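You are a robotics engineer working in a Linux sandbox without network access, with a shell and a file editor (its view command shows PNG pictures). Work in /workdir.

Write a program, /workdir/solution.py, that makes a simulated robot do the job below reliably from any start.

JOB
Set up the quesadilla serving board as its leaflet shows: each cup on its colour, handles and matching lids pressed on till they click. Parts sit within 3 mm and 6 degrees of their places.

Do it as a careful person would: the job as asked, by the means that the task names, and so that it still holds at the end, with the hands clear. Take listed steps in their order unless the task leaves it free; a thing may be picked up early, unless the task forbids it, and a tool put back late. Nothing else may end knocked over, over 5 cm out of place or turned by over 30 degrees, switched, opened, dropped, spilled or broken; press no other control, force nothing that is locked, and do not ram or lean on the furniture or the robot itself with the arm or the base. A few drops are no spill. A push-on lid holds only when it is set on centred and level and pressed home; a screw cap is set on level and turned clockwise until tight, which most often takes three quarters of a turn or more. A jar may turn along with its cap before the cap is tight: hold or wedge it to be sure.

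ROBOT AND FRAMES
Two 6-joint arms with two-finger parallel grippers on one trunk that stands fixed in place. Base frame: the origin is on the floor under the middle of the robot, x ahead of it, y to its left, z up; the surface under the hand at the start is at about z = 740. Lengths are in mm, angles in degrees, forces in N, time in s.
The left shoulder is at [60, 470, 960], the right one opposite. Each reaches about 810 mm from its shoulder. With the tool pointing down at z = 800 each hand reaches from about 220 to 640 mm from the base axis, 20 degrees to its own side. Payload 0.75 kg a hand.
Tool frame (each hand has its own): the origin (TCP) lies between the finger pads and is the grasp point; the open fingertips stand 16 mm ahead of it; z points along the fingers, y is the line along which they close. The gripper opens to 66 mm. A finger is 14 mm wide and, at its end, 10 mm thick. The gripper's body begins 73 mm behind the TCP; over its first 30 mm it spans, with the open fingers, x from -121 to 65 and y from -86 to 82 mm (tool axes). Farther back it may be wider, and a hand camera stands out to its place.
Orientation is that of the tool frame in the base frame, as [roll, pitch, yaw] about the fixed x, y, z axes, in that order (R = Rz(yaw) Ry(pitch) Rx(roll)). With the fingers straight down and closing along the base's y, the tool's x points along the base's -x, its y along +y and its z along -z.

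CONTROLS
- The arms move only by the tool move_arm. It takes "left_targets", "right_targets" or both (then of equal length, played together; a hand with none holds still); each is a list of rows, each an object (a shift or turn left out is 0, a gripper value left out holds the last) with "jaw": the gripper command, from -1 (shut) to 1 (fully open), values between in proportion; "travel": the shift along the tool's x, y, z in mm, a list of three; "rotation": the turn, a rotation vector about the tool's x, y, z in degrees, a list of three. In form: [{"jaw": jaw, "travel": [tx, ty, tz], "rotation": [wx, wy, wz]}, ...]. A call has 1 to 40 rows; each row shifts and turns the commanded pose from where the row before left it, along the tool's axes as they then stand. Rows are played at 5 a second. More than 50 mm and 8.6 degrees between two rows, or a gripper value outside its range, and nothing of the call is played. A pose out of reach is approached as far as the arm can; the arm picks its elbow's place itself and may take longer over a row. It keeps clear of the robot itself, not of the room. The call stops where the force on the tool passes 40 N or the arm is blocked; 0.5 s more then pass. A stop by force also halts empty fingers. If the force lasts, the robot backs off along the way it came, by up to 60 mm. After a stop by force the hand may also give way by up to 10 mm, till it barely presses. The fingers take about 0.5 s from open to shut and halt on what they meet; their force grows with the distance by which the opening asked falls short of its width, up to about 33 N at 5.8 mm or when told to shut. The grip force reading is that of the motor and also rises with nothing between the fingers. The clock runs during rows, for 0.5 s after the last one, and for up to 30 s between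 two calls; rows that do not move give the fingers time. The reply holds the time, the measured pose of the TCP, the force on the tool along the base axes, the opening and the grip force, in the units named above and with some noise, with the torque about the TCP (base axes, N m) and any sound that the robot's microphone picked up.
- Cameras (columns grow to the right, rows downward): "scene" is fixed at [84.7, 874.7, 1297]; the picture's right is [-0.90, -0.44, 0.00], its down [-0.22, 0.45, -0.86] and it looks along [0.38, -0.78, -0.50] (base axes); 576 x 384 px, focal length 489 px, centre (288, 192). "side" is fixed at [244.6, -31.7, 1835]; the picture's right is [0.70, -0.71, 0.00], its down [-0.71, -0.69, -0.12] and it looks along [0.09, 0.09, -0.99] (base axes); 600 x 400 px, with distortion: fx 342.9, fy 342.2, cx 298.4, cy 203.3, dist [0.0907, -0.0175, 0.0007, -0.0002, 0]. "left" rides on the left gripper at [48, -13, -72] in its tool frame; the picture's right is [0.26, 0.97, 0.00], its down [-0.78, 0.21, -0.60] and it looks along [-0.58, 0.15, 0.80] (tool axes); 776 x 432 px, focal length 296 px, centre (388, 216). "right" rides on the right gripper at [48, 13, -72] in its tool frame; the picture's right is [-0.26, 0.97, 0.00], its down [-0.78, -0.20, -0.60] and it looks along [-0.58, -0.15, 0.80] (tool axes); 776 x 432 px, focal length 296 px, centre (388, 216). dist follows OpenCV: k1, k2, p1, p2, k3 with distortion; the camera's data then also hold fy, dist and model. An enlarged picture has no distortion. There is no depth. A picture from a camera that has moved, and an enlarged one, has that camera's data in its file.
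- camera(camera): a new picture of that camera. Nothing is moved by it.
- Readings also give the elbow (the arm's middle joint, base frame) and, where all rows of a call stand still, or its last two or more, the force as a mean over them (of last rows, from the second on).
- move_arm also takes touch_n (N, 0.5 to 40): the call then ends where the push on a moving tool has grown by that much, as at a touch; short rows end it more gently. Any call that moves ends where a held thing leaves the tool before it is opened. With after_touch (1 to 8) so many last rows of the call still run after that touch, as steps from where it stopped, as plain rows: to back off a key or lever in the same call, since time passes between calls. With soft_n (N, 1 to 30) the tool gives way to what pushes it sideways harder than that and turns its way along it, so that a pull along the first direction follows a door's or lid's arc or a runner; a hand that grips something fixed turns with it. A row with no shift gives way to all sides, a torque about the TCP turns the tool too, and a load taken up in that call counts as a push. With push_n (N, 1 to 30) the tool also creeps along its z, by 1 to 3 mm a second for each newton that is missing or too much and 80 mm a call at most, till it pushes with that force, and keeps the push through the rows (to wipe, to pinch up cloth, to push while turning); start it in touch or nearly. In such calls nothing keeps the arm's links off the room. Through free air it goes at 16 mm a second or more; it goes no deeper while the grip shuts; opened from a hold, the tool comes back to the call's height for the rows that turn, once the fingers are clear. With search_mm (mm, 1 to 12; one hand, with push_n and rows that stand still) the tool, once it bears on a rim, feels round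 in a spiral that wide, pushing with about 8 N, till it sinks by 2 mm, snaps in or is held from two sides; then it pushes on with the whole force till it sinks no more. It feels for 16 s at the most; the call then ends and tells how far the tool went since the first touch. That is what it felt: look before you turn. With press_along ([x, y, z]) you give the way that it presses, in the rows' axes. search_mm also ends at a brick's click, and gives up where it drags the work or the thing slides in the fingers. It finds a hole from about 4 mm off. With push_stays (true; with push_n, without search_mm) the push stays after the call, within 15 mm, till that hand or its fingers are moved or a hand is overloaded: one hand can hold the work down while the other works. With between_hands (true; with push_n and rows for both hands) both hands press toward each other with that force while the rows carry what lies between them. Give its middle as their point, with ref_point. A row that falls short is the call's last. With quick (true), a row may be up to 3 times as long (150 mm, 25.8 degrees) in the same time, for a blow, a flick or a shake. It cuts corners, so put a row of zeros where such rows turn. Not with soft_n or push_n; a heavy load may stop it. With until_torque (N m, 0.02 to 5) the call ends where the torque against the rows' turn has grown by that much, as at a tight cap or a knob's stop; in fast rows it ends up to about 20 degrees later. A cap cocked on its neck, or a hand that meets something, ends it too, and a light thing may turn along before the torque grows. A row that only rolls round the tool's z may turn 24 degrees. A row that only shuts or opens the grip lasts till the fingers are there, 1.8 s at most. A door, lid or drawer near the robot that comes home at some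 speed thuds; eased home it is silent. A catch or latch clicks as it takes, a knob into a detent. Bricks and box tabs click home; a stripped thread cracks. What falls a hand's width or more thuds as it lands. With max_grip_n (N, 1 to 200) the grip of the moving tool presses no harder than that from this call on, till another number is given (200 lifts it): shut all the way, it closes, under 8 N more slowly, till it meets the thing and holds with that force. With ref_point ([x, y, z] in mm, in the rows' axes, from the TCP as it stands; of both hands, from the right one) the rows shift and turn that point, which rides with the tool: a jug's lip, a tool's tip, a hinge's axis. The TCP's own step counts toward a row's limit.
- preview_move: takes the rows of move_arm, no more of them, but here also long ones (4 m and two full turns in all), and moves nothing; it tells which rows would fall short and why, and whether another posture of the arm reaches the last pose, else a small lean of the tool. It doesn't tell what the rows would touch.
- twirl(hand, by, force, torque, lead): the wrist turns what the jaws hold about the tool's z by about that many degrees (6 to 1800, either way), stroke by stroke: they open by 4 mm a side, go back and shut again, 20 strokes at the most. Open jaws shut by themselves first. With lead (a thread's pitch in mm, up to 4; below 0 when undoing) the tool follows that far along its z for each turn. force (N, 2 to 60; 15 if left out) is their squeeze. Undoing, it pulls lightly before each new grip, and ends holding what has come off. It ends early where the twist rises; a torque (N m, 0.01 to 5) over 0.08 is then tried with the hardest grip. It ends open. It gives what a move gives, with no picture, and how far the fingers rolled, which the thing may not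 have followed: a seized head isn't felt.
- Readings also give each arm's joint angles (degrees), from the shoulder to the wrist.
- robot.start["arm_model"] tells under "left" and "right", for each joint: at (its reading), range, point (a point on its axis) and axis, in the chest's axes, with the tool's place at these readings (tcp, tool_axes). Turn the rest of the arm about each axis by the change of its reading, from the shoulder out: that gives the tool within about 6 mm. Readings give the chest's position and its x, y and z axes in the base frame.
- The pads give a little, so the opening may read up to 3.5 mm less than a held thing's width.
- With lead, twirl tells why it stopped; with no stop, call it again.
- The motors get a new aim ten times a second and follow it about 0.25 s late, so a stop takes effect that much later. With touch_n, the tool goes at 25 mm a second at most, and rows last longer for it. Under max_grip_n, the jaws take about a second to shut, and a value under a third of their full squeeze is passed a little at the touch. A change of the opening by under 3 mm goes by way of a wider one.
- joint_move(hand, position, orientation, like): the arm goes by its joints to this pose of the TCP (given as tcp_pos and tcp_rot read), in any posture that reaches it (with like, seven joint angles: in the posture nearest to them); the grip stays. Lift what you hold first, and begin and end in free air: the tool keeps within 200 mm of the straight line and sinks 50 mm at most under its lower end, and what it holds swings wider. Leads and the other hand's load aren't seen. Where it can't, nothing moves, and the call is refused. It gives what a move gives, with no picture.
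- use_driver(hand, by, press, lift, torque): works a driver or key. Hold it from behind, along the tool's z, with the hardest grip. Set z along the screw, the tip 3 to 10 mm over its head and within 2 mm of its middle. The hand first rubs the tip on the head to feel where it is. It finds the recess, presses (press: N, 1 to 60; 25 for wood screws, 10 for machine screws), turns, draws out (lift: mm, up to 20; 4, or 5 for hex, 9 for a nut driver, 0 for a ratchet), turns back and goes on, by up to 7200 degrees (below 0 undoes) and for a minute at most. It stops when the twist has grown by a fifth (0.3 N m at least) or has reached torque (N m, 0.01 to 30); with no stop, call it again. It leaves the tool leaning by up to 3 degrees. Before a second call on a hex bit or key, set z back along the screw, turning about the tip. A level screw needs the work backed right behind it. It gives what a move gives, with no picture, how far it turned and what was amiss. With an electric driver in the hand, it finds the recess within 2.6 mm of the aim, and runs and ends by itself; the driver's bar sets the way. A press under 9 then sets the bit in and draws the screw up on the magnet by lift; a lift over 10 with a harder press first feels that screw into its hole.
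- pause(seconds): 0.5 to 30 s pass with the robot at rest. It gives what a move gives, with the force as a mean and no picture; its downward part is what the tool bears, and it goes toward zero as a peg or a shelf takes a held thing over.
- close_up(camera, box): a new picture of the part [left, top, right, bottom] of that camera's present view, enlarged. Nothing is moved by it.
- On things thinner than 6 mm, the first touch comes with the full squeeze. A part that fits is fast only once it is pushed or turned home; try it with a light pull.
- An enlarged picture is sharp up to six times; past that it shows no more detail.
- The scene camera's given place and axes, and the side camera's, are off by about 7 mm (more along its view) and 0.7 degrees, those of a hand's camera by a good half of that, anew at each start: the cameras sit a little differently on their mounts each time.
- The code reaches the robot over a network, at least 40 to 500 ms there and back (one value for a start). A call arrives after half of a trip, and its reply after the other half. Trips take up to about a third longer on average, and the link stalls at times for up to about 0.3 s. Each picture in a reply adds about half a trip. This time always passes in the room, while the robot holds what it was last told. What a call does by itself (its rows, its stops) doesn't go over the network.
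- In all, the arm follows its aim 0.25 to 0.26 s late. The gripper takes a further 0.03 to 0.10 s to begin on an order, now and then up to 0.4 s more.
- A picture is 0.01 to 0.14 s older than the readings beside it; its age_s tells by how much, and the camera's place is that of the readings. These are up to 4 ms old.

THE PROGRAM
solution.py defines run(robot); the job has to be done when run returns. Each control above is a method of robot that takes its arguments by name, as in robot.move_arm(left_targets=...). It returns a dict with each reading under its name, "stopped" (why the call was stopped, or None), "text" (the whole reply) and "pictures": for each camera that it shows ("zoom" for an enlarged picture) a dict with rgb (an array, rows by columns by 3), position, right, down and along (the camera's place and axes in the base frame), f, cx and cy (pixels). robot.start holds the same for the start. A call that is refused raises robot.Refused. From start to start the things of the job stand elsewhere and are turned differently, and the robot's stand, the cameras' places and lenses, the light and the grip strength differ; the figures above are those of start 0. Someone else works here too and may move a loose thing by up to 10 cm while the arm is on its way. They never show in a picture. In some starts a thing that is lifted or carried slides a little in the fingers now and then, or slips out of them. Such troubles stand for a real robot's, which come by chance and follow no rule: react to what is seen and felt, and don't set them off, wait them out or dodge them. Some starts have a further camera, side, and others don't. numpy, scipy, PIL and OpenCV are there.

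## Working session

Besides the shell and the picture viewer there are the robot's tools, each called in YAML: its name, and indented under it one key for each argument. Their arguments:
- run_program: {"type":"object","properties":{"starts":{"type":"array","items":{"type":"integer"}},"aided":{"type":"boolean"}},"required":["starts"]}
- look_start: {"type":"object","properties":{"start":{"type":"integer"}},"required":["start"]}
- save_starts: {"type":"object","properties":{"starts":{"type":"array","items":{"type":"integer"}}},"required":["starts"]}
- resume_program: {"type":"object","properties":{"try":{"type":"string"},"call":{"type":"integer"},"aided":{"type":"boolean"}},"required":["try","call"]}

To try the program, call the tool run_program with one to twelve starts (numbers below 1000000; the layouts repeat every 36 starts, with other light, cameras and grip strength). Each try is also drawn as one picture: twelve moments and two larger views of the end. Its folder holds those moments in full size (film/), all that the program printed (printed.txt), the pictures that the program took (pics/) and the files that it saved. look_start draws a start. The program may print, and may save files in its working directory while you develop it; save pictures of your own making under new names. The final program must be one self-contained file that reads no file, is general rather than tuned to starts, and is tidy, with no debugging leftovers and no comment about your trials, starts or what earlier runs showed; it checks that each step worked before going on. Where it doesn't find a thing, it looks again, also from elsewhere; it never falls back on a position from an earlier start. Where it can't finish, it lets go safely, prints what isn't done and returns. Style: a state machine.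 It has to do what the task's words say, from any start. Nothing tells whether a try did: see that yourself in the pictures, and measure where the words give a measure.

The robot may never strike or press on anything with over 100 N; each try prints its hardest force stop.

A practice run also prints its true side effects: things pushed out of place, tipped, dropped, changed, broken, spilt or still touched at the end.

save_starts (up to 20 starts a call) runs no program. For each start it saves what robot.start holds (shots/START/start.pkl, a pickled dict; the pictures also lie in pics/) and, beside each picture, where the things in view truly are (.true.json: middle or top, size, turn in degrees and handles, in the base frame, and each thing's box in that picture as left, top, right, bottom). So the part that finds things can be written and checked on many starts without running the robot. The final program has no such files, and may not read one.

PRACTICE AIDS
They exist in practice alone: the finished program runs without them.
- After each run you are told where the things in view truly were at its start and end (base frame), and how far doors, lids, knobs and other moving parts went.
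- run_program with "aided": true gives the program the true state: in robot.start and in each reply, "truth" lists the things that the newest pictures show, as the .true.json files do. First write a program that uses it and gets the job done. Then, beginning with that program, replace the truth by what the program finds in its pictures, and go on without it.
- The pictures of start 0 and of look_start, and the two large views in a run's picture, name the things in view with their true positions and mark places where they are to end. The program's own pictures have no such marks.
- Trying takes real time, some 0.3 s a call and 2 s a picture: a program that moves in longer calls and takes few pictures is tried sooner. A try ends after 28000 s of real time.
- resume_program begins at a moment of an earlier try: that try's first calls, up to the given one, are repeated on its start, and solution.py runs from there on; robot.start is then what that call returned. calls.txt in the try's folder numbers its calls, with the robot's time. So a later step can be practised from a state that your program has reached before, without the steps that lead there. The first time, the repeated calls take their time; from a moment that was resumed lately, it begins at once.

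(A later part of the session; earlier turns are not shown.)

```bash
cd /workdir/dev; ls; wc -l p[0-9]_*.py; cat p1_geom.py
```

```text
__pycache__
a1.py
b1.py
b2.py
base.py
build.py
c1.py
c2.py
cmdlog.py
data.py
dbg.py
devlog.py
e1.py
e2.py
e3.py
ed.py
fitdim.py
j2.py
j3.py
j4.py
j5.py
joints.py
l1.py
lg.sh
mo.py
mock.py
old
p1_geom.py
p2_shapes.py
p3_seeing.py
p4_arm.py
p5_plan.py
p6_world.py
p7_job.py
q1.py
q2.py
q3.py
q4.py
q5.py
rec.py
replay.py
s1.py
s2.py
shapes_fit.py
snaps.py
sol.py
t4.py
t5.py
tworld.py
v0.py
x1.py
x2.py
x3.py
  457 p1_geom.py
  151 p2_shapes.py
  205 p3_seeing.py
  232 p4_arm.py
  122 p5_plan.py
   84 p6_world.py
  547 p7_job.py
 1798 total
import collections
import enum
import functools
import re

import cv2
import numpy as np
from scipy.optimize import least_squares
from scipy.spatial import ConvexHull
from scipy.spatial.transform import Rotation

# ---------------------------------------------------------------- geometry (mm, degrees)

RAD = np.pi / 180
GRAIN = 0.75
UP = np.array([0.0, 0.0, 1.0])
DOWN = np.diag([-1.0, 1.0, -1.0])


def rot(vector):
    return Rotation.from_rotvec(np.asarray(vector, float) * RAD).as_matrix()


def rotvec(R):
    return Rotation.from_matrix(R[..., :3, :3]).as_rotvec() / RAD


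def turn(axis, angle):
    """The 4x4 turn about coordinate axis 0, 1 or 2."""
    T, c, s = np.eye(4), np.cos(angle * RAD), np.sin(angle * RAD)
    i, j = (axis + 1) % 3, (axis + 2) % 3
    T[i, i], T[i, j], T[j, i], T[j, j] = c, -s, s, c
    return T


def pose(R=None, p=(0, 0, 0)):
    T = np.eye(4)
    if R is not None:
        T[:3, :3] = R
    T[:3, 3] = p
    return T


def shift(x=0.0, y=0.0, z=0.0):
    return pose(None, (x, y, z))


def flat(x, y, z, yaw=0.0):
    return shift(x, y, z) @ turn(2, yaw)


def inv(T):
    return pose(T[:3, :3].T, -T[:3, :3].T @ T[:3, 3])


def apply(T, points):
    return np.asarray(points, float) @ T[:3, :3].T + T[:3, 3]


def nudge(T, d):
    """T shifted by d[:3] and turned by d[3:], both in its own axes."""
    return T @ pose(rot(d[3:]), d[:3])


def offset(A, B):
    """The nudge that takes A to B."""
    D = inv(A) @ B
    return np.r_[D[:3, 3], rotvec(D)]


def yaw_of(T):
    return np.arctan2(T[1, 0], T[0, 0]) / RAD


def lean_of(T):
    return np.arccos(np.clip(T[2, 2], -1, 1)) / RAD


def norm(v):
    return float(np.linalg.norm(v))


def apart(A, B):
    return norm((A - B)[:2, 3])


def unit(v):
    return v / (np.linalg.norm(v, axis=-1, keepdims=True) + 1e-12)


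# ---------------------------------------------------------------- arm kinematics

HANDS = ("left", "right")
SIDE, OTHER = {"left": 1, "right": -1}, {"left": "right", "right": "left"}
SHOULDER = {hand: np.array([60.0, 470.0 * SIDE[hand], 960.0]) for hand in HANDS}
UPPER_ARM, FOREARM, HAND_LENGTH = 305.85, 300.0, 199.7
REACH = 597.0


def forward(hand, q):
    T = pose(None, SHOULDER[hand]) @ turn(2, q[0]) @ turn(1, q[1]) @ shift(UPPER_ARM)
    T = T @ turn(1, q[2]) @ shift(FOREARM) @ turn(0, q[3]) @ turn(1, q[4]) @ turn(0, q[5])
    return T @ shift(HAND_LENGTH) @ turn(1, 90)


def wrist(hand, T):
    """The wrist's centre, seen from the shoulder."""
    return T[..., :3, 3] - HAND_LENGTH * T[..., :3, 2] - SHOULDER[hand]


def inverse(hand, T):
    w = wrist(hand, T)
    cos = np.clip((w @ w - UPPER_ARM ** 2 - FOREARM ** 2) / (2 * UPPER_ARM * FOREARM), -1, 1)
    elbow = np.arccos(cos)
    pitch = -np.arctan2(w[2], norm(w[:2])) - np.arctan2(FOREARM * np.sin(elbow), UPPER_ARM + FOREARM * cos)
    q = np.array([np.arctan2(w[1], w[0]), pitch, elbow]) / RAD
    M = (turn(2, q[0]) @ turn(1, q[1] + q[2])).T @ pose(T[:3, :3]) @ turn(1, -90)
    rest = [np.arctan2(M[1, 0], -M[2, 0]), np.arccos(np.clip(M[0, 0], -1, 1)), np.arctan2(M[0, 1], M[0, 2])]
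    return np.r_[q, np.array(rest) / RAD]


def nominal_mount(hand):
    """The hand camera's frame (right, down, along) in the tool frame, before calibration."""
    s = SIDE[hand]
    U, _, V = np.linalg.svd([[0.256 * s, -0.7757, -0.5768], [0.9667, 0.2054 * s, 0.1528 * s], [0, -0.5966, 0.8024]])
    return pose(U @ V, (48.2, -12.8 * s, -72.6))


# ---------------------------------------------------------------- shapes

class Solid:
    """A convex piece: its corners, its planes, and samples along its edges."""

    def __init__(self, points, step=2.0, drawn=True):
        points = np.asarray(points, float)
        hull = ConvexHull(points)
        self.corners = points[hull.vertices]
        self.planes = np.unique(hull.equations.round(4), axis=0)
        self.centre = (self.corners.min(0) + self.corners.max(0)) / 2
        self.radius = np.linalg.norm(self.corners - self.centre, axis=1).max()
        rows = []
        for i, facet in enumerate(hull.simplices if drawn else []):
            for k, j in enumerate(hull.neighbors[i]):
                n1, n2 = hull.equations[i, :3], hull.equations[j, :3]
                if j > i and n1 @ n2 < 0.9995:
                    a, b = points[np.delete(facet, k)]
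                    count = max(1, round(norm(b - a) / step))
                    rows += [np.r_[a + (b - a) * (m + 0.5) / count, unit(b - a), n1, n2, norm(b - a) / count / step]
                             for m in range(count)]
        self.edges = np.array(rows).reshape(-1, 13)
        self.struts = points[np.vstack([hull.simplices[:, :2], hull.simplices[:, 1:], hull.simplices[:, ::2]])]

    def depth(self, points):
        """How far each point lies outside (negative: inside), by the nearest plane."""
        return (points @ self.planes[:, :3].T + self.planes[:, 3]).max(1)

    def hides(self, eye, points, margin):
        """Which points are hidden from the eye by this piece, grown by the margin."""
        rays = points - eye
        along = np.clip(rays @ (self.centre - eye) / (rays * rays).sum(1), 0, 1)
        near = np.linalg.norm(eye + along[:, None] * rays - self.centre, axis=1) < self.radius + margin + 1
        if near.any():
            start = self.planes[:, :3] @ eye + self.planes[:, 3] - margin
            slope = rays[near] @ self.planes[:, :3].T
            t = -start / np.where(np.abs(slope) < 1e-9, 1e-9, slope)
            enter = np.where(slope < 0, t, 0).max(1)
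            near[near] = enter < np.where(slope >= 0, t, 1).min(1).clip(None, 1)
        return near


def box(x0, x1, y0, y1, z0, z1):
    return np.array([(x, y, z) for x in (x0, x1) for y in (y0, y1) for z in (z0, z1)], float)


def ring(radius, count):
    a = np.arange(count) * 2 * np.pi / count
    return np.c_[radius * np.cos(a), radius * np.sin(a), 0 * a]


def lathe(profile, sides=32, x=0.0, y=0.0):
    a = np.arange(sides) * 2 * np.pi / sides
    grow = 2 / (1 + np.cos(np.pi / sides))
    return np.vstack([np.c_[x + r * grow * np.cos(a), y + r * grow * np.sin(a), z + 0 * a] for r, z in profile])


def slab(outline, thickness):
    """An outline in the x-z plane, thickened along y."""
    return np.array([(x, y, z) for x, z in outline for y in (-thickness / 2, thickness / 2)], float)


def loop(points, step, contrast=(0, 0, 0), weight=1.0, trim=0.0):
    """Marks along a closed outline on a level face: place, tangent, inward way, contrast, weight."""
    points, rows = np.asarray(points, float), []
    for a, b in zip(points, np.roll(points, -1, 0)):
        length, t = norm(b - a), unit(b - a)
        count = max(1, round((length - 2 * trim) / step))
        rows += [np.r_[a + t * (trim + (length - 2 * trim) * (m + 0.5) / count), t, np.cross(UP, t), contrast, weight]
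                 for m in range(count)]
    return np.array(rows)


def circle(x, y, z, r, step, contrast=(0, 0, 0), weight=1.0):
    sides = max(8, round(2 * np.pi * r / step))
    a = np.arange(sides) * 2 * np.pi / sides
    r = r / np.cos(np.pi / sides)
    return loop(np.c_[x + r * np.cos(a), y + r * np.sin(a), z + 0 * a], 1e3, contrast, weight)


class Shape:
    """Convex pieces with drawn marks on them. The contrast of an edge is the way in which the
    colour features change when going inward across it; all zero if that isn't known."""

    def __init__(self, solids, marks=(), contrast=(0, 0, 0), crease=0.5):
        self.solids, self.contrasts, self.crease = solids, np.broadcast_to(contrast, (len(solids), 3)), crease
        self.marks = np.vstack(marks) if len(marks) else np.zeros((0, 13))
        self.corners = np.vstack([s.corners for s in solids])

    def skin(self):
        """Points on the surface, about 3 mm apart along the edges."""
        points = np.vstack([np.linspace(a, b, 2 + int(norm(b - a) / 3)) for s in self.solids for a, b in s.struts])
        return points[np.unique(np.floor(points / 3), axis=0, return_index=True)[1]]

    def hides(self, eye, points, margin):
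        hidden = np.zeros(len(points), bool)
        for solid in self.solids:
            hidden |= solid.hides(eye, points, margin)
        return hidden

    def seen_marks(self, eye):
        marks = self.marks[self.marks[:, 2] < eye[2]]
        return marks[~self.hides(eye, marks[:, :3], -0.3)]

    def outline(self, eye):
        """All edge samples that can be seen from the eye, in the form of marks."""
        found = [self.seen_marks(eye)]
        for solid, contrast in zip(self.solids, self.contrasts):
            E = solid.edges
            front1, front2 = (((eye - E[:, :3]) * E[:, k:k + 3]).sum(1) > 0 for k in (6, 9))
            rim = front1 != front2
            keep = rim | (front1 & front2 & ((E[:, 6:9] * E[:, 9:12]).sum(1) < 0.6) & (self.crease > 0))
            E, rim = E[keep], rim[keep]
            seen, backed = np.ones(len(E), bool), np.zeros(len(E), bool)
            beyond = E[:, :3] + 100 * unit(E[:, :3] - eye)
            for other in self.solids:
                if other is not solid and len(E):
                    seen &= ~other.hides(eye, E[:, :3], 0.2)
                    backed |= other.hides(eye, beyond, 0.0)
            free = rim & ~backed
            marks = np.c_[E[:, :6], -(E[:, 6:9] + E[:, 9:12]), free[:, None] * contrast,
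                          E[:, 12] * np.where(free, 1.0, self.crease)]
            found.append(marks[seen & (marks[:, 12] > 0)])
        return np.vstack(found)


def moved(shape, A, B):
    """How far a shape's corners move, at the most, from one pose to another."""
    return np.linalg.norm(apply(A, shape.corners) - apply(B, shape.corners), axis=1).max()


class Group:
    """Shapes that stand fixed to each other, each with its pose in the group's frame. The first counts most."""

    def __init__(self, members):
        self.members = members
        self.corners = np.vstack([apply(T, shape.corners) for shape, T in members])

    def outline(self, eye):
        found = []
        for i, (shape, T) in enumerate(self.members):
            marks = shape.outline(apply(inv(T), eye))
            marks = np.c_[apply(T, marks[:, :3]), marks[:, 3:6] @ T[:3, :3].T, marks[:, 6:9] @ T[:3, :3].T, marks[:, 9:]]
            found.append(np.c_[marks[:, :12], marks[:, 12] * (0.4 if i else 1), np.full(len(marks), i)])
        marks = np.vstack(found)
        for i, (shape, T) in enumerate(self.members):
            back = inv(T)
            marks = marks[~shape.hides(apply(back, eye), apply(back, marks[:, :3]), 0.3) | (marks[:, 13] == i)]
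        return marks[:, :13]


# ---------------------------------------------------------------- pictures and model fitting

def camera_frame(picture):
    U, _, V = np.linalg.svd(np.array([picture["right"], picture["down"], picture["along"]]).T)
    return pose(U @ V, picture["position"])


class View:
    """A picture with its camera frame and its colour features (brightness, redness, yellowness)."""

    def __init__(self, picture, frame, blockers=()):
        self.frame, self.blockers = frame, list(blockers)
        self.f, self.centre = picture["f"], np.array([picture["cx"], picture["cy"]]) - 0.5
        rgb = picture["rgb"].astype(np.float32)
        self.size = np.array(rgb.shape[1::-1])
        self.rgb = rgb / max(np.percentile(rgb[::4, ::4].mean(2), 88), 8.0)
        log = np.log(self.rgb + 0.06)
        light = 2 * np.sqrt(self.rgb @ np.float32([0.3, 0.59, 0.11]) + 0.01)
        self.features = np.dstack([light, 0.7 * (log[..., 0] - log[..., 1]), 0.7 * (log[..., 1] - log[..., 2])])
        self.blurred, self.classes = {}, {}

    @property
    def eye(self):
        return self.frame[:3, 3]

    def smooth(self, sigma):
        sigma = round(sigma * 5) / 5
        if sigma not in self.blurred:
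            self.blurred[sigma] = cv2.GaussianBlur(self.features, (0, 0), sigma)
        return self.blurred[sigma]

    def free(self):
        """The pixels that no blocker covers."""
        mask = np.ones(self.size[::-1], np.uint8)
        for shape, T in self.blockers:
            for solid in shape.solids:
                corners = apply(T, solid.corners)
                if ((corners - self.eye) @ self.frame[:3, 2]).max() > 0:
                    hull = cv2.convexHull(self.project(corners).clip(-3e4, 3e4).astype(np.int32))
                    cv2.fillConvexPoly(mask, hull, 0)
        return cv2.erode(mask, np.ones((7, 7)))

    def project(self, points):
        X = apply(inv(self.frame), points)
        return self.centre + self.f * X[..., :2] / np.maximum(X[..., 2:], 1.0)

    def cast(self, pixels, z):
        """Where the rays through the pixels meet the level plane at height z."""
        pixels = np.asarray(pixels, float)
        rays = np.c_[(pixels - self.centre) / self.f, np.ones(len(pixels))] @ self.frame[:3, :3].T
        return self.eye + rays * ((z - self.eye[2]) / np.minimum(rays[:, 2], -1e-3))[:, None]

    def sees(self, points, blockers=(), margin=1.5):
        uv = self.project(points)
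        seen = ((uv > 3) & (uv < self.size - 4)).all(1) & ((points - self.eye) @ self.frame[:3, 2] > 15)
        for shape, T in self.blockers + list(blockers):
            if seen.any():
                back = inv(T)
                seen[seen] = ~shape.hides(apply(back, self.eye), apply(back, points[seen]), margin)
        return seen

    def sample(self, pixels, sigma=0.6):
        return cv2.remap(self.smooth(sigma), np.atleast_3d(pixels).astype(np.float32), None, cv2.INTER_LINEAR,
                         borderMode=cv2.BORDER_REPLICATE)


class Edges:
    """The edges that a shape at a pose should show in a view, and how they move when it is nudged.
    They are measured in grains: pixels, or more than that where a pixel is finer than the shapes are true."""

    def __init__(self, view, shape, T, blockers):
        marks = shape.outline(apply(inv(T), view.eye))
        self.total = marks[:, 12].sum()
        marks = marks[view.sees(apply(T, marks[:, :3]), blockers)]
        self.view, self.marks, self.contrast = view, marks, marks[:, 9:12]
        M = inv(view.frame) @ T
        X, R = apply(M, marks[:, :3]), M[:3, :3]
        self.uv = view.centre + view.f * X[:, :2] / X[:, 2:]
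        tangent = marks[:, 3:6] @ R.T
        tangent = tangent[:, :2] - X[:, :2] / X[:, 2:] * tangent[:, 2:]
        self.weight = marks[:, 12] * np.clip(1.5 * np.linalg.norm(tangent, axis=1), 0, 1)
        self.tangent = unit(tangent)
        normal = self.tangent[:, ::-1] * (1, -1)
        slope = np.c_[normal, -(normal * X[:, :2]).sum(1) / X[:, 2]] * (view.f / X[:, 2:]) @ R
        inward = np.where((slope * marks[:, 6:9]).sum(1) < 0, -1.0, 1.0)[:, None]
        grain = np.clip(GRAIN * view.f / X[:, 2:], 1, 2.4)
        self.normal, slope = normal * inward * grain, slope * inward / grain
        self.tangent, self.blur = self.tangent * grain, 0.6 * np.median(grain) if len(X) else 0.6
        self.jacobian = np.c_[slope, np.cross(marks[:, :3], slope) * RAD]

    def responses(self, half, step):
        """Edge strength along each sample's normal, at 2 * half + 1 places."""
        k = np.arange(-half - 1, half + 2) * step
        line = self.uv[:, None] + k[None, :, None] * self.normal[:, None]
        along = 1.3 * step * self.tangent[:, None]
        values = sum(self.view.sample(line + s * along, self.blur * step) for s in (-1, 0, 1)) / 3
        change = (values[:, 2:] - values[:, :-2]) / 2
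        strength = np.linalg.norm(change, axis=2)
        signed = (change * self.contrast[:, None]).sum(2)
        known = self.contrast.any(1)[:, None]
        inside = ((line > 0) & (line < self.view.size - 1)).all(2)[:, 1:-1]
        return np.where(known, np.sqrt(np.clip(signed, 0, None) * strength), strength) * inside


class Fit:
    """A fitted pose with its support (share of the seen edges found) and its information matrix."""

    def __init__(self, T, support=0.0, seen=0.0, share=0.0, information=None):
        self.T, self.support, self.seen, self.share = T, support, seen, share
        self.information = np.zeros((6, 6)) if information is None else information


def search(edges, spread, start, rng):
    """The best nudge (in standard deviations) over whole response profiles, by cross-entropy search."""
    moves = np.hstack([e.jacobian.T for e in edges]).T @ spread
    step = float(np.clip(np.percentile(np.linalg.norm(moves, axis=1), 80) / 8, 1.0, 6.0))
    half = 30
    table = np.vstack([e.responses(half, step) for e in edges])
    table = table / (table + 0.04)
    table = (table - table.mean(1, keepdims=True)) * np.concatenate([e.weight for e in edges])[:, None]
    table[:, [0, -1]] = 0
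    pick = rng.permutation(len(table))[:350]
    table, moves = table[pick].astype(np.float32), (moves[pick] / step).astype(np.float32)
    rows = np.arange(len(table)) * table.shape[1]
    scale = np.abs(table).max(1).sum() + 1e-6

    def score(z):
        index = np.clip(z.astype(np.float32) @ moves.T + (half + 0.5), 0, 2 * half).astype(np.int32)
        return table.ravel()[index + rows].sum(1) / scale - 0.006 * ((z + start) ** 2).sum(1)

    n = spread.shape[1]
    z = np.vstack([np.zeros(n), rng.normal(size=(4000, n)) * rng.choice([0.4, 0.9, 1.4], (4000, 1)) - start])
    for width in (0.35, 0.2, 0.12, 0.07, 0.04):
        elite = z[np.argsort(-score(z))[:24]]
        z = np.vstack([elite, np.repeat(elite, 30, 0) + rng.normal(size=(720, n)) * width])
    return z[np.argmax(score(z))], step


def track(views, shape, T, sigma, blockers=(), coarse=True):
    """Fits a shape to one or more views. sigma holds the prior's standard deviations of a nudge
    of T, or is a matrix whose columns are such nudges."""
    sigma = np.asarray(sigma, float)
    spread = np.diag(sigma)[:, sigma > 0] if sigma.ndim == 1 else sigma
    z, rng, step = np.zeros(spread.shape[1]), np.random.default_rng(0), 1.0

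    def edges_now():
        found = [Edges(view, shape, nudge(T, spread @ z), blockers) for view in views]
        return [e for e in found if len(e.uv)]

    for narrow in (1.0, 0.35) if coarse else ():
        edges = edges_now()
        if sum(len(e.uv) for e in edges) < 8:
            return Fit(T)
        dz, step = search(edges, spread * narrow, z * (narrow == 1), rng)
        z = z + dz * narrow
    for half, step in ((4, min(max(step, 1.5), 3.0)), (4, 1.0), (3, 1.0)):
        edges = edges_now()
        if sum(len(e.uv) for e in edges) < 8:
            return Fit(T)
        table = np.vstack([e.responses(half, step) for e in edges])
        rows = np.arange(len(table))
        peak = (table * np.exp(-0.5 * (np.arange(-half, half + 1) / half) ** 2))[:, 1:-1].argmax(1) + 1
        a, b, c = table[rows, peak - 1], table[rows, peak], table[rows, peak + 1]
        found = (peak - half + np.clip((a - c) / (2 * (a - 2 * b + c) - 1e-9), -1, 1)) * step
        weight = np.concatenate([e.weight for e in edges])
        quality = b ** 2 / (b ** 2 + 0.02 ** 2) * (b > 0.9 * np.maximum(a, c))
        J = np.vstack([e.jacobian for e in edges])
        A, dz = J @ spread, 0 * z
        for _ in range(6):
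            agree = quality / (1 + ((found - A @ dz) / (0.45 * half * step)) ** 2) ** 2
            w = weight * agree * min(1.0, 60 / weight.sum())
            dz = np.linalg.solve(A.T @ (A * w[:, None]) + np.eye(len(z)), A.T @ (w * found) - z)
        z = z + dz
    seen = sum(e.marks[:, 12].sum() for e in edges)
    return Fit(nudge(T, spread @ z), float(weight @ agree / weight.sum()), float(weight.sum()),
               float(seen / sum(e.total for e in edges)), J.T @ (J * w[:, None]))
```

```bash
cd /workdir/dev; cat p2_shapes.py p4_arm.py
```

```text
# ---------------------------------------------------------------- the things of the job

TABLE_Z, BOARD_Z = 740.0, 764.0
SLOTS = [-112.0 + 29 * k for k in range(5)]
WELL_U, HOLE_U, PEG_U, PEG_V = 54.0, 105.0, 143.0, 36.0
LANES = {"red": -63.0, "white": 0.0, "green": 63.0}
DARKER, YELLOWER = (-1, 0, 0), (0, 0, 1)
TINT = {"red": (0, 1, 0), "white": (0.7, -0.5, -0.5), "green": (0, -1, 0)}


def rectangle(x0, x1, y0, y1, z=0.0):
    return [(x0, y0, z), (x1, y0, z), (x1, y1, z), (x0, y1, z)]


class BoardShape(Shape):
    """The board, with its origin in the middle of its top and x toward the wells."""

    def __init__(self):
        marks = [loop(rectangle(u - 3.6, u + 3.6, -25.6, 25.6), 3, DARKER, trim=1) for u in SLOTS]
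        for colour, v in LANES.items():
            marks += [circle(WELL_U, v, -9.6, 14, 3, TINT[colour]), circle(WELL_U, v, 0, 24, 4, DARKER, 0.4),
                      circle(HOLE_U, v, 0, 4.8, 2, DARKER)]
        marks.append(loop(rectangle(-160, 160, -100, 100), 6, DARKER, 0.5, trim=2))
        super().__init__([Solid(box(-160, 160, -100, 100, -24, 0), drawn=False)], marks)

    def seen_marks(self, eye):
        place, inward = self.marks[:, :3], self.marks[:, 6:9]
        at_top = place + (eye - place) * (place[:, 2:] / (place[:, 2:] - eye[2]))
        sunk = (place[:, 2] < 0) & (np.linalg.norm((at_top - place - 14 * inward)[:, :2], axis=1) > 22.5)
        facing = ((eye - place) * inward).sum(1) < 0
        near_side = (self.marks[:, 12] == 0.5) & facing
        return self.marks[~(sunk | near_side)]


def cup_shape(colour):
    wall, rim = lathe([(20.2, 0), (23.4, 18), (25.2, 31.8)]), lathe([(26, 31.8), (26, 32.7), (25.1, 33.6)])
    return Shape([Solid(wall, drawn=False), Solid(rim)], [circle(0, 0, 33.6, 22.8, 2, weight=0.7)], TINT[colour], 0.8)


def lid_shape(colour):
    return Shape([Solid(lathe([(26.7, 5), (26.7, 8.1), (26, 8.8)])), Solid(lathe([(7.4, 8.8), (7.4, 21.6)], 16), 1.5),
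                  Solid(lathe([(8.3, 21.6), (8.3, 23.5), (7.3, 24.5)], 16), 1.5)], contrast=TINT[colour], crease=0.3)


def rounded(x, z, radius, count=5):
    """A quarter circle that rounds the corner at (x, z)."""
    return [(x - radius + radius * np.cos(a), z - radius + radius * np.sin(a)) for a in np.linspace(0, np.pi / 2, count)]


def handle_shape():
    bar = np.vstack([box(-49.7 + 6.9 - y, 49.7 - 6.9 + y, -y, y, 32.3 - z, 32.3 + z) for y, z in rounded(6.9, 5.8, 3.5, 3)])
    posts = [Solid(lathe([(7.9, 0), (7.9, 26.5)], 16, x)) for x in (-PEG_V, PEG_V)]
    return Shape([Solid(bar)] + posts, contrast=DARKER, crease=0)


def divider_shape():
    plate = [(side * x, z) for side in (1, -1) for x, z in rounded(41, 45.8, 8) + [(41, 12)]]
    return Shape([Solid(slab(plate, 5.8)), Solid(box(-25, 25, -2.9, 2.9, 0, 12))], crease=0.7)


def spoon_shape():
    dish = [np.insert(ring(k, 24)[:, :2] * (11.2, 16.1) + (0, 68.5), 1, y, axis=1)
            for k, y in ((1, -2.45), (0.945, -0.2), (0.66, 1.8), (0.35, 2.75))]
    return Shape([Solid(lathe([(3.9, 0), (3.9, 55.6)], 12), 2.5), Solid(np.vstack(dish), 1.2)], crease=0.1)


def quesadilla_shape():
    arc, inner = (ring(1, 32)[:17, :2] * size for size in ((51.9, 50.8), (51.1, 49.1)))
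    seams = [np.r_[np.insert(a + t * (b - a), 1, side * 4.6), np.insert(unit(b - a), 1, 0), 0, -side, 0, YELLOWER, 1]
             for side in (1, -1) for a, b in zip(arc, arc[1:]) for t in (1 / 6, 3 / 6, 5 / 6)]
    layers = [Solid(slab(inner, 9.1), 0.7)] + [Solid(slab(arc, 2.8) + (0, y, 0)) for y in (-5.95, 5.95)]
    return Shape(layers, [np.array(seams)], [YELLOWER, (0, 0, 0), (0, 0, 0)], crease=0)


FINGER_WEDGE = np.array([(x, y, 16.0) for x in (8.2, -1.7) for y in (0.1, 1.95)]
                        + [(x, y, -36.4) for x in (18.65, -20.7) for y in (5.4, 25.0)])
FINGER_ROOT = np.array([(x, y, z) for x, z, y0, y1 in ((18, -36, 5, 25), (-21, -36, 5, 25), (25, -46, 6, 30),
                                                       (28, -58, 6, 32), (25, -75, 6, 34), (-32, -60, 6, 32),
                                                       (-32, -75, 6, 34)) for y in (y0, y1)], float)
FINGERTIP = np.array([3.3, 0.0, 16.0])
FINGER = [Solid(FINGER_WEDGE), Solid(FINGER_ROOT)]
HAND_BODY = [Solid(box(*sides), drawn=False) for sides in ((-122, -30, -28, 28, -140, -92), (-32, 32, -86, 86, -115, -73),
                                                           (30, 66, -32, 32, -105, -68), (-45, 45, -45, 45, -230, -110))]


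@functools.lru_cache(maxsize=None)
def fingers(opening, drawn=False):
    return Shape([Solid((piece + (0, opening / 2, 0)) * (1, side, 1), 1.0, drawn and piece is FINGER_WEDGE)
                  for side in (1, -1) for piece in (FINGER_WEDGE, FINGER_ROOT)], contrast=DARKER, crease=0)


class Kind:
    """A sort of part. Its origin is the middle of its foot, and x is its long axis. It is gripped across y
    at grip_z, where it is so wide, with the jaws open by spare more; it enters its seat by depth."""

    def __init__(self, name, shape, colour=None, width=0.0, grip_z=0.0, spare=0.0, squeeze=0.0, depth=0.0, round_=False):
        self.name, self.shape, self.colour, self.round = name, shape, colour, round_
        self.title, self.clicks = f"{colour} {name}" if round_ else name, name in ("handle", "lid")
        self.width, self.grip_z, self.spare, self.squeeze, self.depth = width, grip_z, spare, squeeze, depth
        self.height = shape.corners[:, 2].max()
        self.turns = range(0, 360, 15) if round_ else (0, 180)
        self.leans = sorted(range(0 if round_ or name == "spoon" else -56, 57, 8), key=abs)


BOARD = Kind("board", BoardShape())
RACK = Kind("rack", Shape([Solid(box(-72.4, 72.4, -96.5, 48.7, 0, 18))], crease=0.7), "grey")
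HANDLE = Kind("handle", handle_shape(), "black", 14, 33, 18, 200, 10)
DIVIDER = Kind("divider", divider_shape(), None, 6, 35, 12, 200, 12)
SPOON = Kind("spoon", spoon_shape(), None, 7, 46, 14, 200, 14)
QUESADILLA = Kind("quesadilla", quesadilla_shape(), "orange", 15, 44, 10, 15, 34)
CUPS = {c: Kind("cup", cup_shape(c), c, 52, 29, 14, 20, 9, True) for c in LANES}
LIDS = {c: Kind("lid", lid_shape(c), c, 16, 19, 18, 200, 5, True) for c in LANES}
RACK_SEATS = ([(DIVIDER, flat(30 * k - 60, 0, 6, 90)) for k in range(5)]
              + [(SPOON, flat(50 * k - 50, -80, 4)) for k in range(3)])
LEAFLET_STEPS = [
    [(HANDLE, flat(u, 0, 0, 90)) for u in (-PEG_U, PEG_U)],
    [(DIVIDER, flat(u, 0, -12, 90)) for u in SLOTS],
    [(CUPS[c], flat(WELL_U, v, -9)) for c, v in LANES.items()],
    [(LIDS[c], flat(WELL_U, v, 19.5)) for c, v in LANES.items()],
    [(SPOON, flat(HOLE_U, v, -14)) for v in LANES.values()],
    [(QUESADILLA, flat(u + 14.5, 0, 0, 90)) for u in SLOTS[:4]],
]


class Thing:
    """Something in the room. If it stands in a carrier (the board, the rack or a hand), it moves with that."""

    def __init__(self, kind, local=None, carrier=None):
        self.kind, self.local, self.carrier = kind, local, carrier

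    @property
    def located(self):
        return self.local is not None and (self.carrier is None or self.carrier.located)

    @property
    def T(self):
        return self.carrier.T @ self.local if self.carrier else self.local

    def put(self, T, carrier=None):
        self.carrier, self.local = carrier, inv(carrier.T) @ T if carrier else T


class Seat(Thing):
    """A place for a part, which it enters by depth. One that belongs to no step of the leaflet is a stop on the way."""

    def __init__(self, kind, local, carrier, depth=0.0, step=None):
        super().__init__(kind, local, carrier)
        self.depth, self.step = depth, step
        self.part, self.tries, self.correction = None, 0, 0.0


# ---------------------------------------------------------------- moving an arm

LIMITS = np.array([[-100, -110, 18.5, -150, 12, -170], [100, -13, 160, 150, 120, 170]], float)
WIDE_OPEN = 66.0
CLEAR_Z = 848.0


class Trouble(Exception):
    """A step did not go as it should."""


def within_limits(q, slack=0.0):
    return bool((q > LIMITS[0] - slack).all() and (q < LIMITS[1] + slack).all())


def can_reach(hand, T):
    return norm(wrist(hand, T)) < REACH and within_limits(inverse(hand, T))


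def drawn_in(hand, T, spare=0.0):
    """The pose, drawn level toward the shoulder as far as is needed to reach it."""
    w = wrist(hand, T)
    room = np.sqrt(max((REACH - spare) ** 2 - w[2] ** 2, 1.0))
    return shift(*(w[:2] * min(0.0, room / norm(w[:2]) - 1))) @ T


def heading(hand, point):
    way = np.asarray(point, float) - SHOULDER[hand]
    return np.arctan2(way[1], way[0]) / RAD


def parked(hand):
    point = (340, 500 * SIDE[hand], 1030)
    return flat(*point, heading(hand, point)) @ pose(DOWN)


def peering(hand, point, distance, yaw=0.0, lean=0.0):
    """A pose from which the hand's camera sees a point, clear of the fingers. The line of sight is turned
    by yaw from the arm's heading and leans by lean, and also outward as far as the arm needs."""
    sight = turn(2, yaw) @ turn(1, -lean) @ pose(DOWN) @ shift(z=-distance) @ turn(1, 14) @ shift(*-nominal_mount(hand)[:3, 3])
    for outward in range(0, 60, 3):
        T = flat(*point, heading(hand, point)) @ turn(1, -outward) @ sight
        if can_reach(hand, T):
            return T
    return None


def line(A, B, step, twist=0.0):
    """Poses from after A up to B. The twist is the part of the turn that is made about the upright."""
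    rest = rotvec(inv(A) @ turn(2, -twist) @ B)
    count = int(max(1, np.ceil(max(norm(B[:3, 3] - A[:3, 3]) / step, (abs(twist) + norm(rest)) / (0.2 * step)))))
    return [pose(turn(2, twist * t)[:3, :3] @ A[:3, :3] @ rot(rest * t), A[:3, 3] + t * (B[:3, 3] - A[:3, 3]))
            for t in np.arange(1, count + 1) / count]


def swing(hand, A, B, step):
    """A way from A to B that keeps a held part upright, or else one on which all joints turn evenly."""
    qa, qb = inverse(hand, A), inverse(hand, B)
    near = (qb[0] - qa[0]) - (qb[5] - qa[5])
    D = B[:3, :3] @ A[:3, :3].T
    twist = np.arctan2(D[1, 0] - D[0, 1], D[0, 0] + D[1, 1]) / RAD
    twist += 360 * round((near - twist) / 360)
    way = [drawn_in(hand, T, -4.0) for T in line(A, B, step, twist)]
    joints = np.array([qa] + [inverse(hand, T) for T in way])
    if within_limits(joints, 3.5) and np.abs(np.diff(joints, axis=0)).max() < 30:
        return way
    return [forward(hand, q) for q in np.linspace(qa, qb, len(way) + 2)[1:]]


class Arm:
    """One arm. Poses given to it are true ones. Its joints stick, so each is commanded ahead of where it
    is to come to rest, by a lead that depends on the way it moves; a trim takes up the rest."""

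    LEADS = np.array([[-0.15, 0.0, -0.7, -0.15, -0.25, -0.2], [0.15, -0.35, -0.05, 0.2, 0.25, 0.2]])
    SLACK = np.array([[0.08, 0.5, 0.25, 0.15, 0.15, 0.15], [0.08, 0.12, 0.25, 0.15, 0.15, 0.15]])
    EASY = np.array([0, -0.9, -0.5, 0, 0, 0])
    located = True

    def __init__(self, robot, hand):
        self.robot, self.hand, self.calibration = robot, hand, Calibration(hand)
        self.rising, self.lifting_lead = np.ones(6, bool), -2.3
        self.bias, self.load, self.sounds = np.zeros(3), None, []
        self.take(robot.start)
        self.lose_command()

    def take(self, reply):
        self.reply, self.opening = reply, reply[self.hand + "_opening"]
        turned = Rotation.from_euler("xyz", reply[self.hand + "_tcp_rot"], degrees=True).as_matrix()
        self.reading = pose(turned, reply[self.hand + "_tcp_pos"] + self.bias)
        self.hear(reply)

    def hear(self, reply):
        heard = " ".join(re.findall("^heard.*", reply["text"], re.MULTILINE))
        self.sounds += [(sound, self.reading) for sound in re.findall("snap|click|pop", heard)]

    def clicked(self):
        """Whether the last sound was that of something going home."""
        return bool(self.sounds) and self.sounds[-1][0] != "pop"

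    def lose_command(self, lag=0.0):
        """A push or a stop of either arm sets the commanded pose anew, to about the measured one."""
        self.command = forward(self.hand, inverse(self.hand, self.reading) + lag)
        self.trim, self.anchored = np.zeros(3), False

    @property
    def tool(self):
        return self.calibration.true(self.reading)

    T = tool

    def look(self):
        reply = self.robot.camera(camera=self.hand)
        self.picture = reply["pictures"][self.hand]
        self.hear(reply)
        view = self.calibration.view(self.picture, fingers(round(self.opening)))
        self.bias = self.bias + np.clip(0.2 * (view.reading - self.reading)[:3, 3], -0.05, 0.05)
        self.reading = view.reading
        return view

    def play(self, rows, **options):
        """Plays rows; returns why they were cut short, if they were."""
        for first in range(0, len(rows), 40):
            self.take(self.robot.move_arm(**{self.hand + "_targets": rows[first:first + 40]}, **options))
            stopped = self.reply["stopped"] or ("out of reach" if "out of reach" in self.reply["text"] else None)
            if stopped or "push_n" in options or "touch_n" in options:
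                self.lose_command(self.EASY * bool(self.reply["stopped"]))
                return stopped
        return None

    def rows_to(self, command):
        rows = []
        for T in line(self.command, command, 42.0):
            step, self.command = offset(self.command, T), T
            rows.append({"travel": step[:3].tolist(), "rotation": step[3:].tolist()})
        return rows

    def follow(self, poses, rest=1, jaws=None, learn=True, **options):
        """Moves through the poses, one in each row."""
        q, rows = inverse(self.hand, self.reading), []
        first = q[1]
        for T in poses:
            aim = self.calibration.reading(T)
            target = inverse(self.hand, aim)
            self.rising = target - q > np.where(self.rising, -self.SLACK[0], self.SLACK[1])
            q = np.where((target > q) == self.rising, target, q)
            lead = np.where(self.rising, self.LEADS[1], self.LEADS[0])
            lever = norm(wrist(self.hand, aim)[:2]) / 500
            lead[1] += 0.0 if self.rising[1] else self.lifting_lead * lever
            rows += self.rows_to(shift(*self.trim) @ forward(self.hand, target + lead))
        if jaws is not None:
            rows[0]["jaw"] = jaw_value(jaws)
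        stopped = self.play(rows + [{}] * rest, **options)
        if stopped or norm((aim - self.reading)[:3, 3]) > 35:
            raise Trouble(f"the {self.hand} arm did not get there: {stopped or 'it is held back'}")
        reached = inverse(self.hand, self.reading)
        if learn and not self.rising[1]:
            self.lifting_lead += 0.4 * np.clip(target[1] - reached[1], -1, 1) * (reached[1] < first - 0.5)
            learn, reached[1] = reached[1] > first - 2, target[1]
        if learn:
            self.trim = np.clip(self.trim + 0.6 * (aim - forward(self.hand, reached))[:3, 3], -12, 12)

    def move(self, T, step, **options):
        self.follow(line(self.tool, T, step), **options)

    def settle(self, T, within):
        """Comes down to a pose, and corrects itself till it is that near to it, without rising again."""
        sunk = 0.0
        for _ in range(4):
            self.move(shift(z=sunk) @ T, 2.5)
            too_high = (self.tool - T)[2, 3]
            if apart(self.tool, T) < within and too_high < within + 0.7 or too_high < -4 or self.clicked():
                break
            self.trim[2] += 0.4 * max(0.0, sunk - too_high)
            sunk = min(sunk, too_high)

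    def lift(self, height):
        """Goes straight up, gently at first."""
        A = self.tool
        self.move(shift(z=8) @ A, 3, learn=False)
        self.trim[:2] += 0.7 * np.clip((A - self.tool)[:2, 3], -5, 5)
        self.follow(line(shift(z=8) @ A, shift(z=18) @ A, 5) + line(shift(z=18) @ A, shift(z=height) @ A, 10), learn=self.anchored)

    def press(self, force, **options):
        """Pushes straight down; tells whether a click was heard."""
        if not self.rising[1]:
            self.play(self.easing())
        down = -UP @ self.tool[:3, :3]
        if not self.play([{}] * (3 if options else 8), push_n=force, press_along=down.tolist(), **options) and force > 5:
            self.play([{"travel": (1.5 * down).tolist()}] * 5, touch_n=0.5)
        return self.clicked()

    def holds(self, kind):
        return max(kind.width - 4, 1.0) < self.opening < kind.width + 2.5

    def travel(self, T, jaws=None):
        """Goes to a pose, over all that stands on the table."""
        points = np.vstack([FINGER_WEDGE] + [solid.corners for solid in HAND_BODY]
                           + ([apply(self.load.local, self.load.kind.shape.corners)] if self.load else []))

        def raised(P):
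            return drawn_in(self.hand, shift(z=max(0.0, CLEAR_Z - apply(P, points)[:, 2].min())) @ P, -4.0)

        A, step = self.tool, 30.0 if self.load else 40.0
        up, over = raised(A), raised(T)
        if not self.anchored:
            self.follow(line(A, up, step), learn=False)
            self.anchor()
            A = up = self.tool
        across = [raised(P) for P in swing(self.hand, up, over, step)]
        self.follow(line(A, up, step) + across + [over] + line(over, T, 0.7 * step), rest=2, jaws=jaws)

    def anchor(self):
        """Makes the commanded pose known again."""
        self.command = drawn_in(self.hand, self.command, 3.0)
        angles = Rotation.from_matrix(self.command[:3, :3]).as_euler("xyz", degrees=True)
        self.take(self.robot.joint_move(hand=self.hand, position=self.command[:3, 3].tolist(), orientation=angles.tolist(),
                                        like=list(self.reply[self.hand + "_joint angles"])))
        self.trim, self.anchored = np.zeros(3), True

    def easing(self):
        """Rows that take the strain off the joints, so that the hand doesn't spring."""
        self.rising[1] = True
        return self.rows_to(forward(self.hand, inverse(self.hand, self.reading) + self.EASY))

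    def set_jaws(self, opening, squeeze=200.0):
        self.play(self.easing() + [{"jaw": jaw_value(opening)}, {}], max_grip_n=squeeze)


def jaw_value(opening):
    return float(np.clip(2 * opening / WIDE_OPEN - 1, -1, 1))
```

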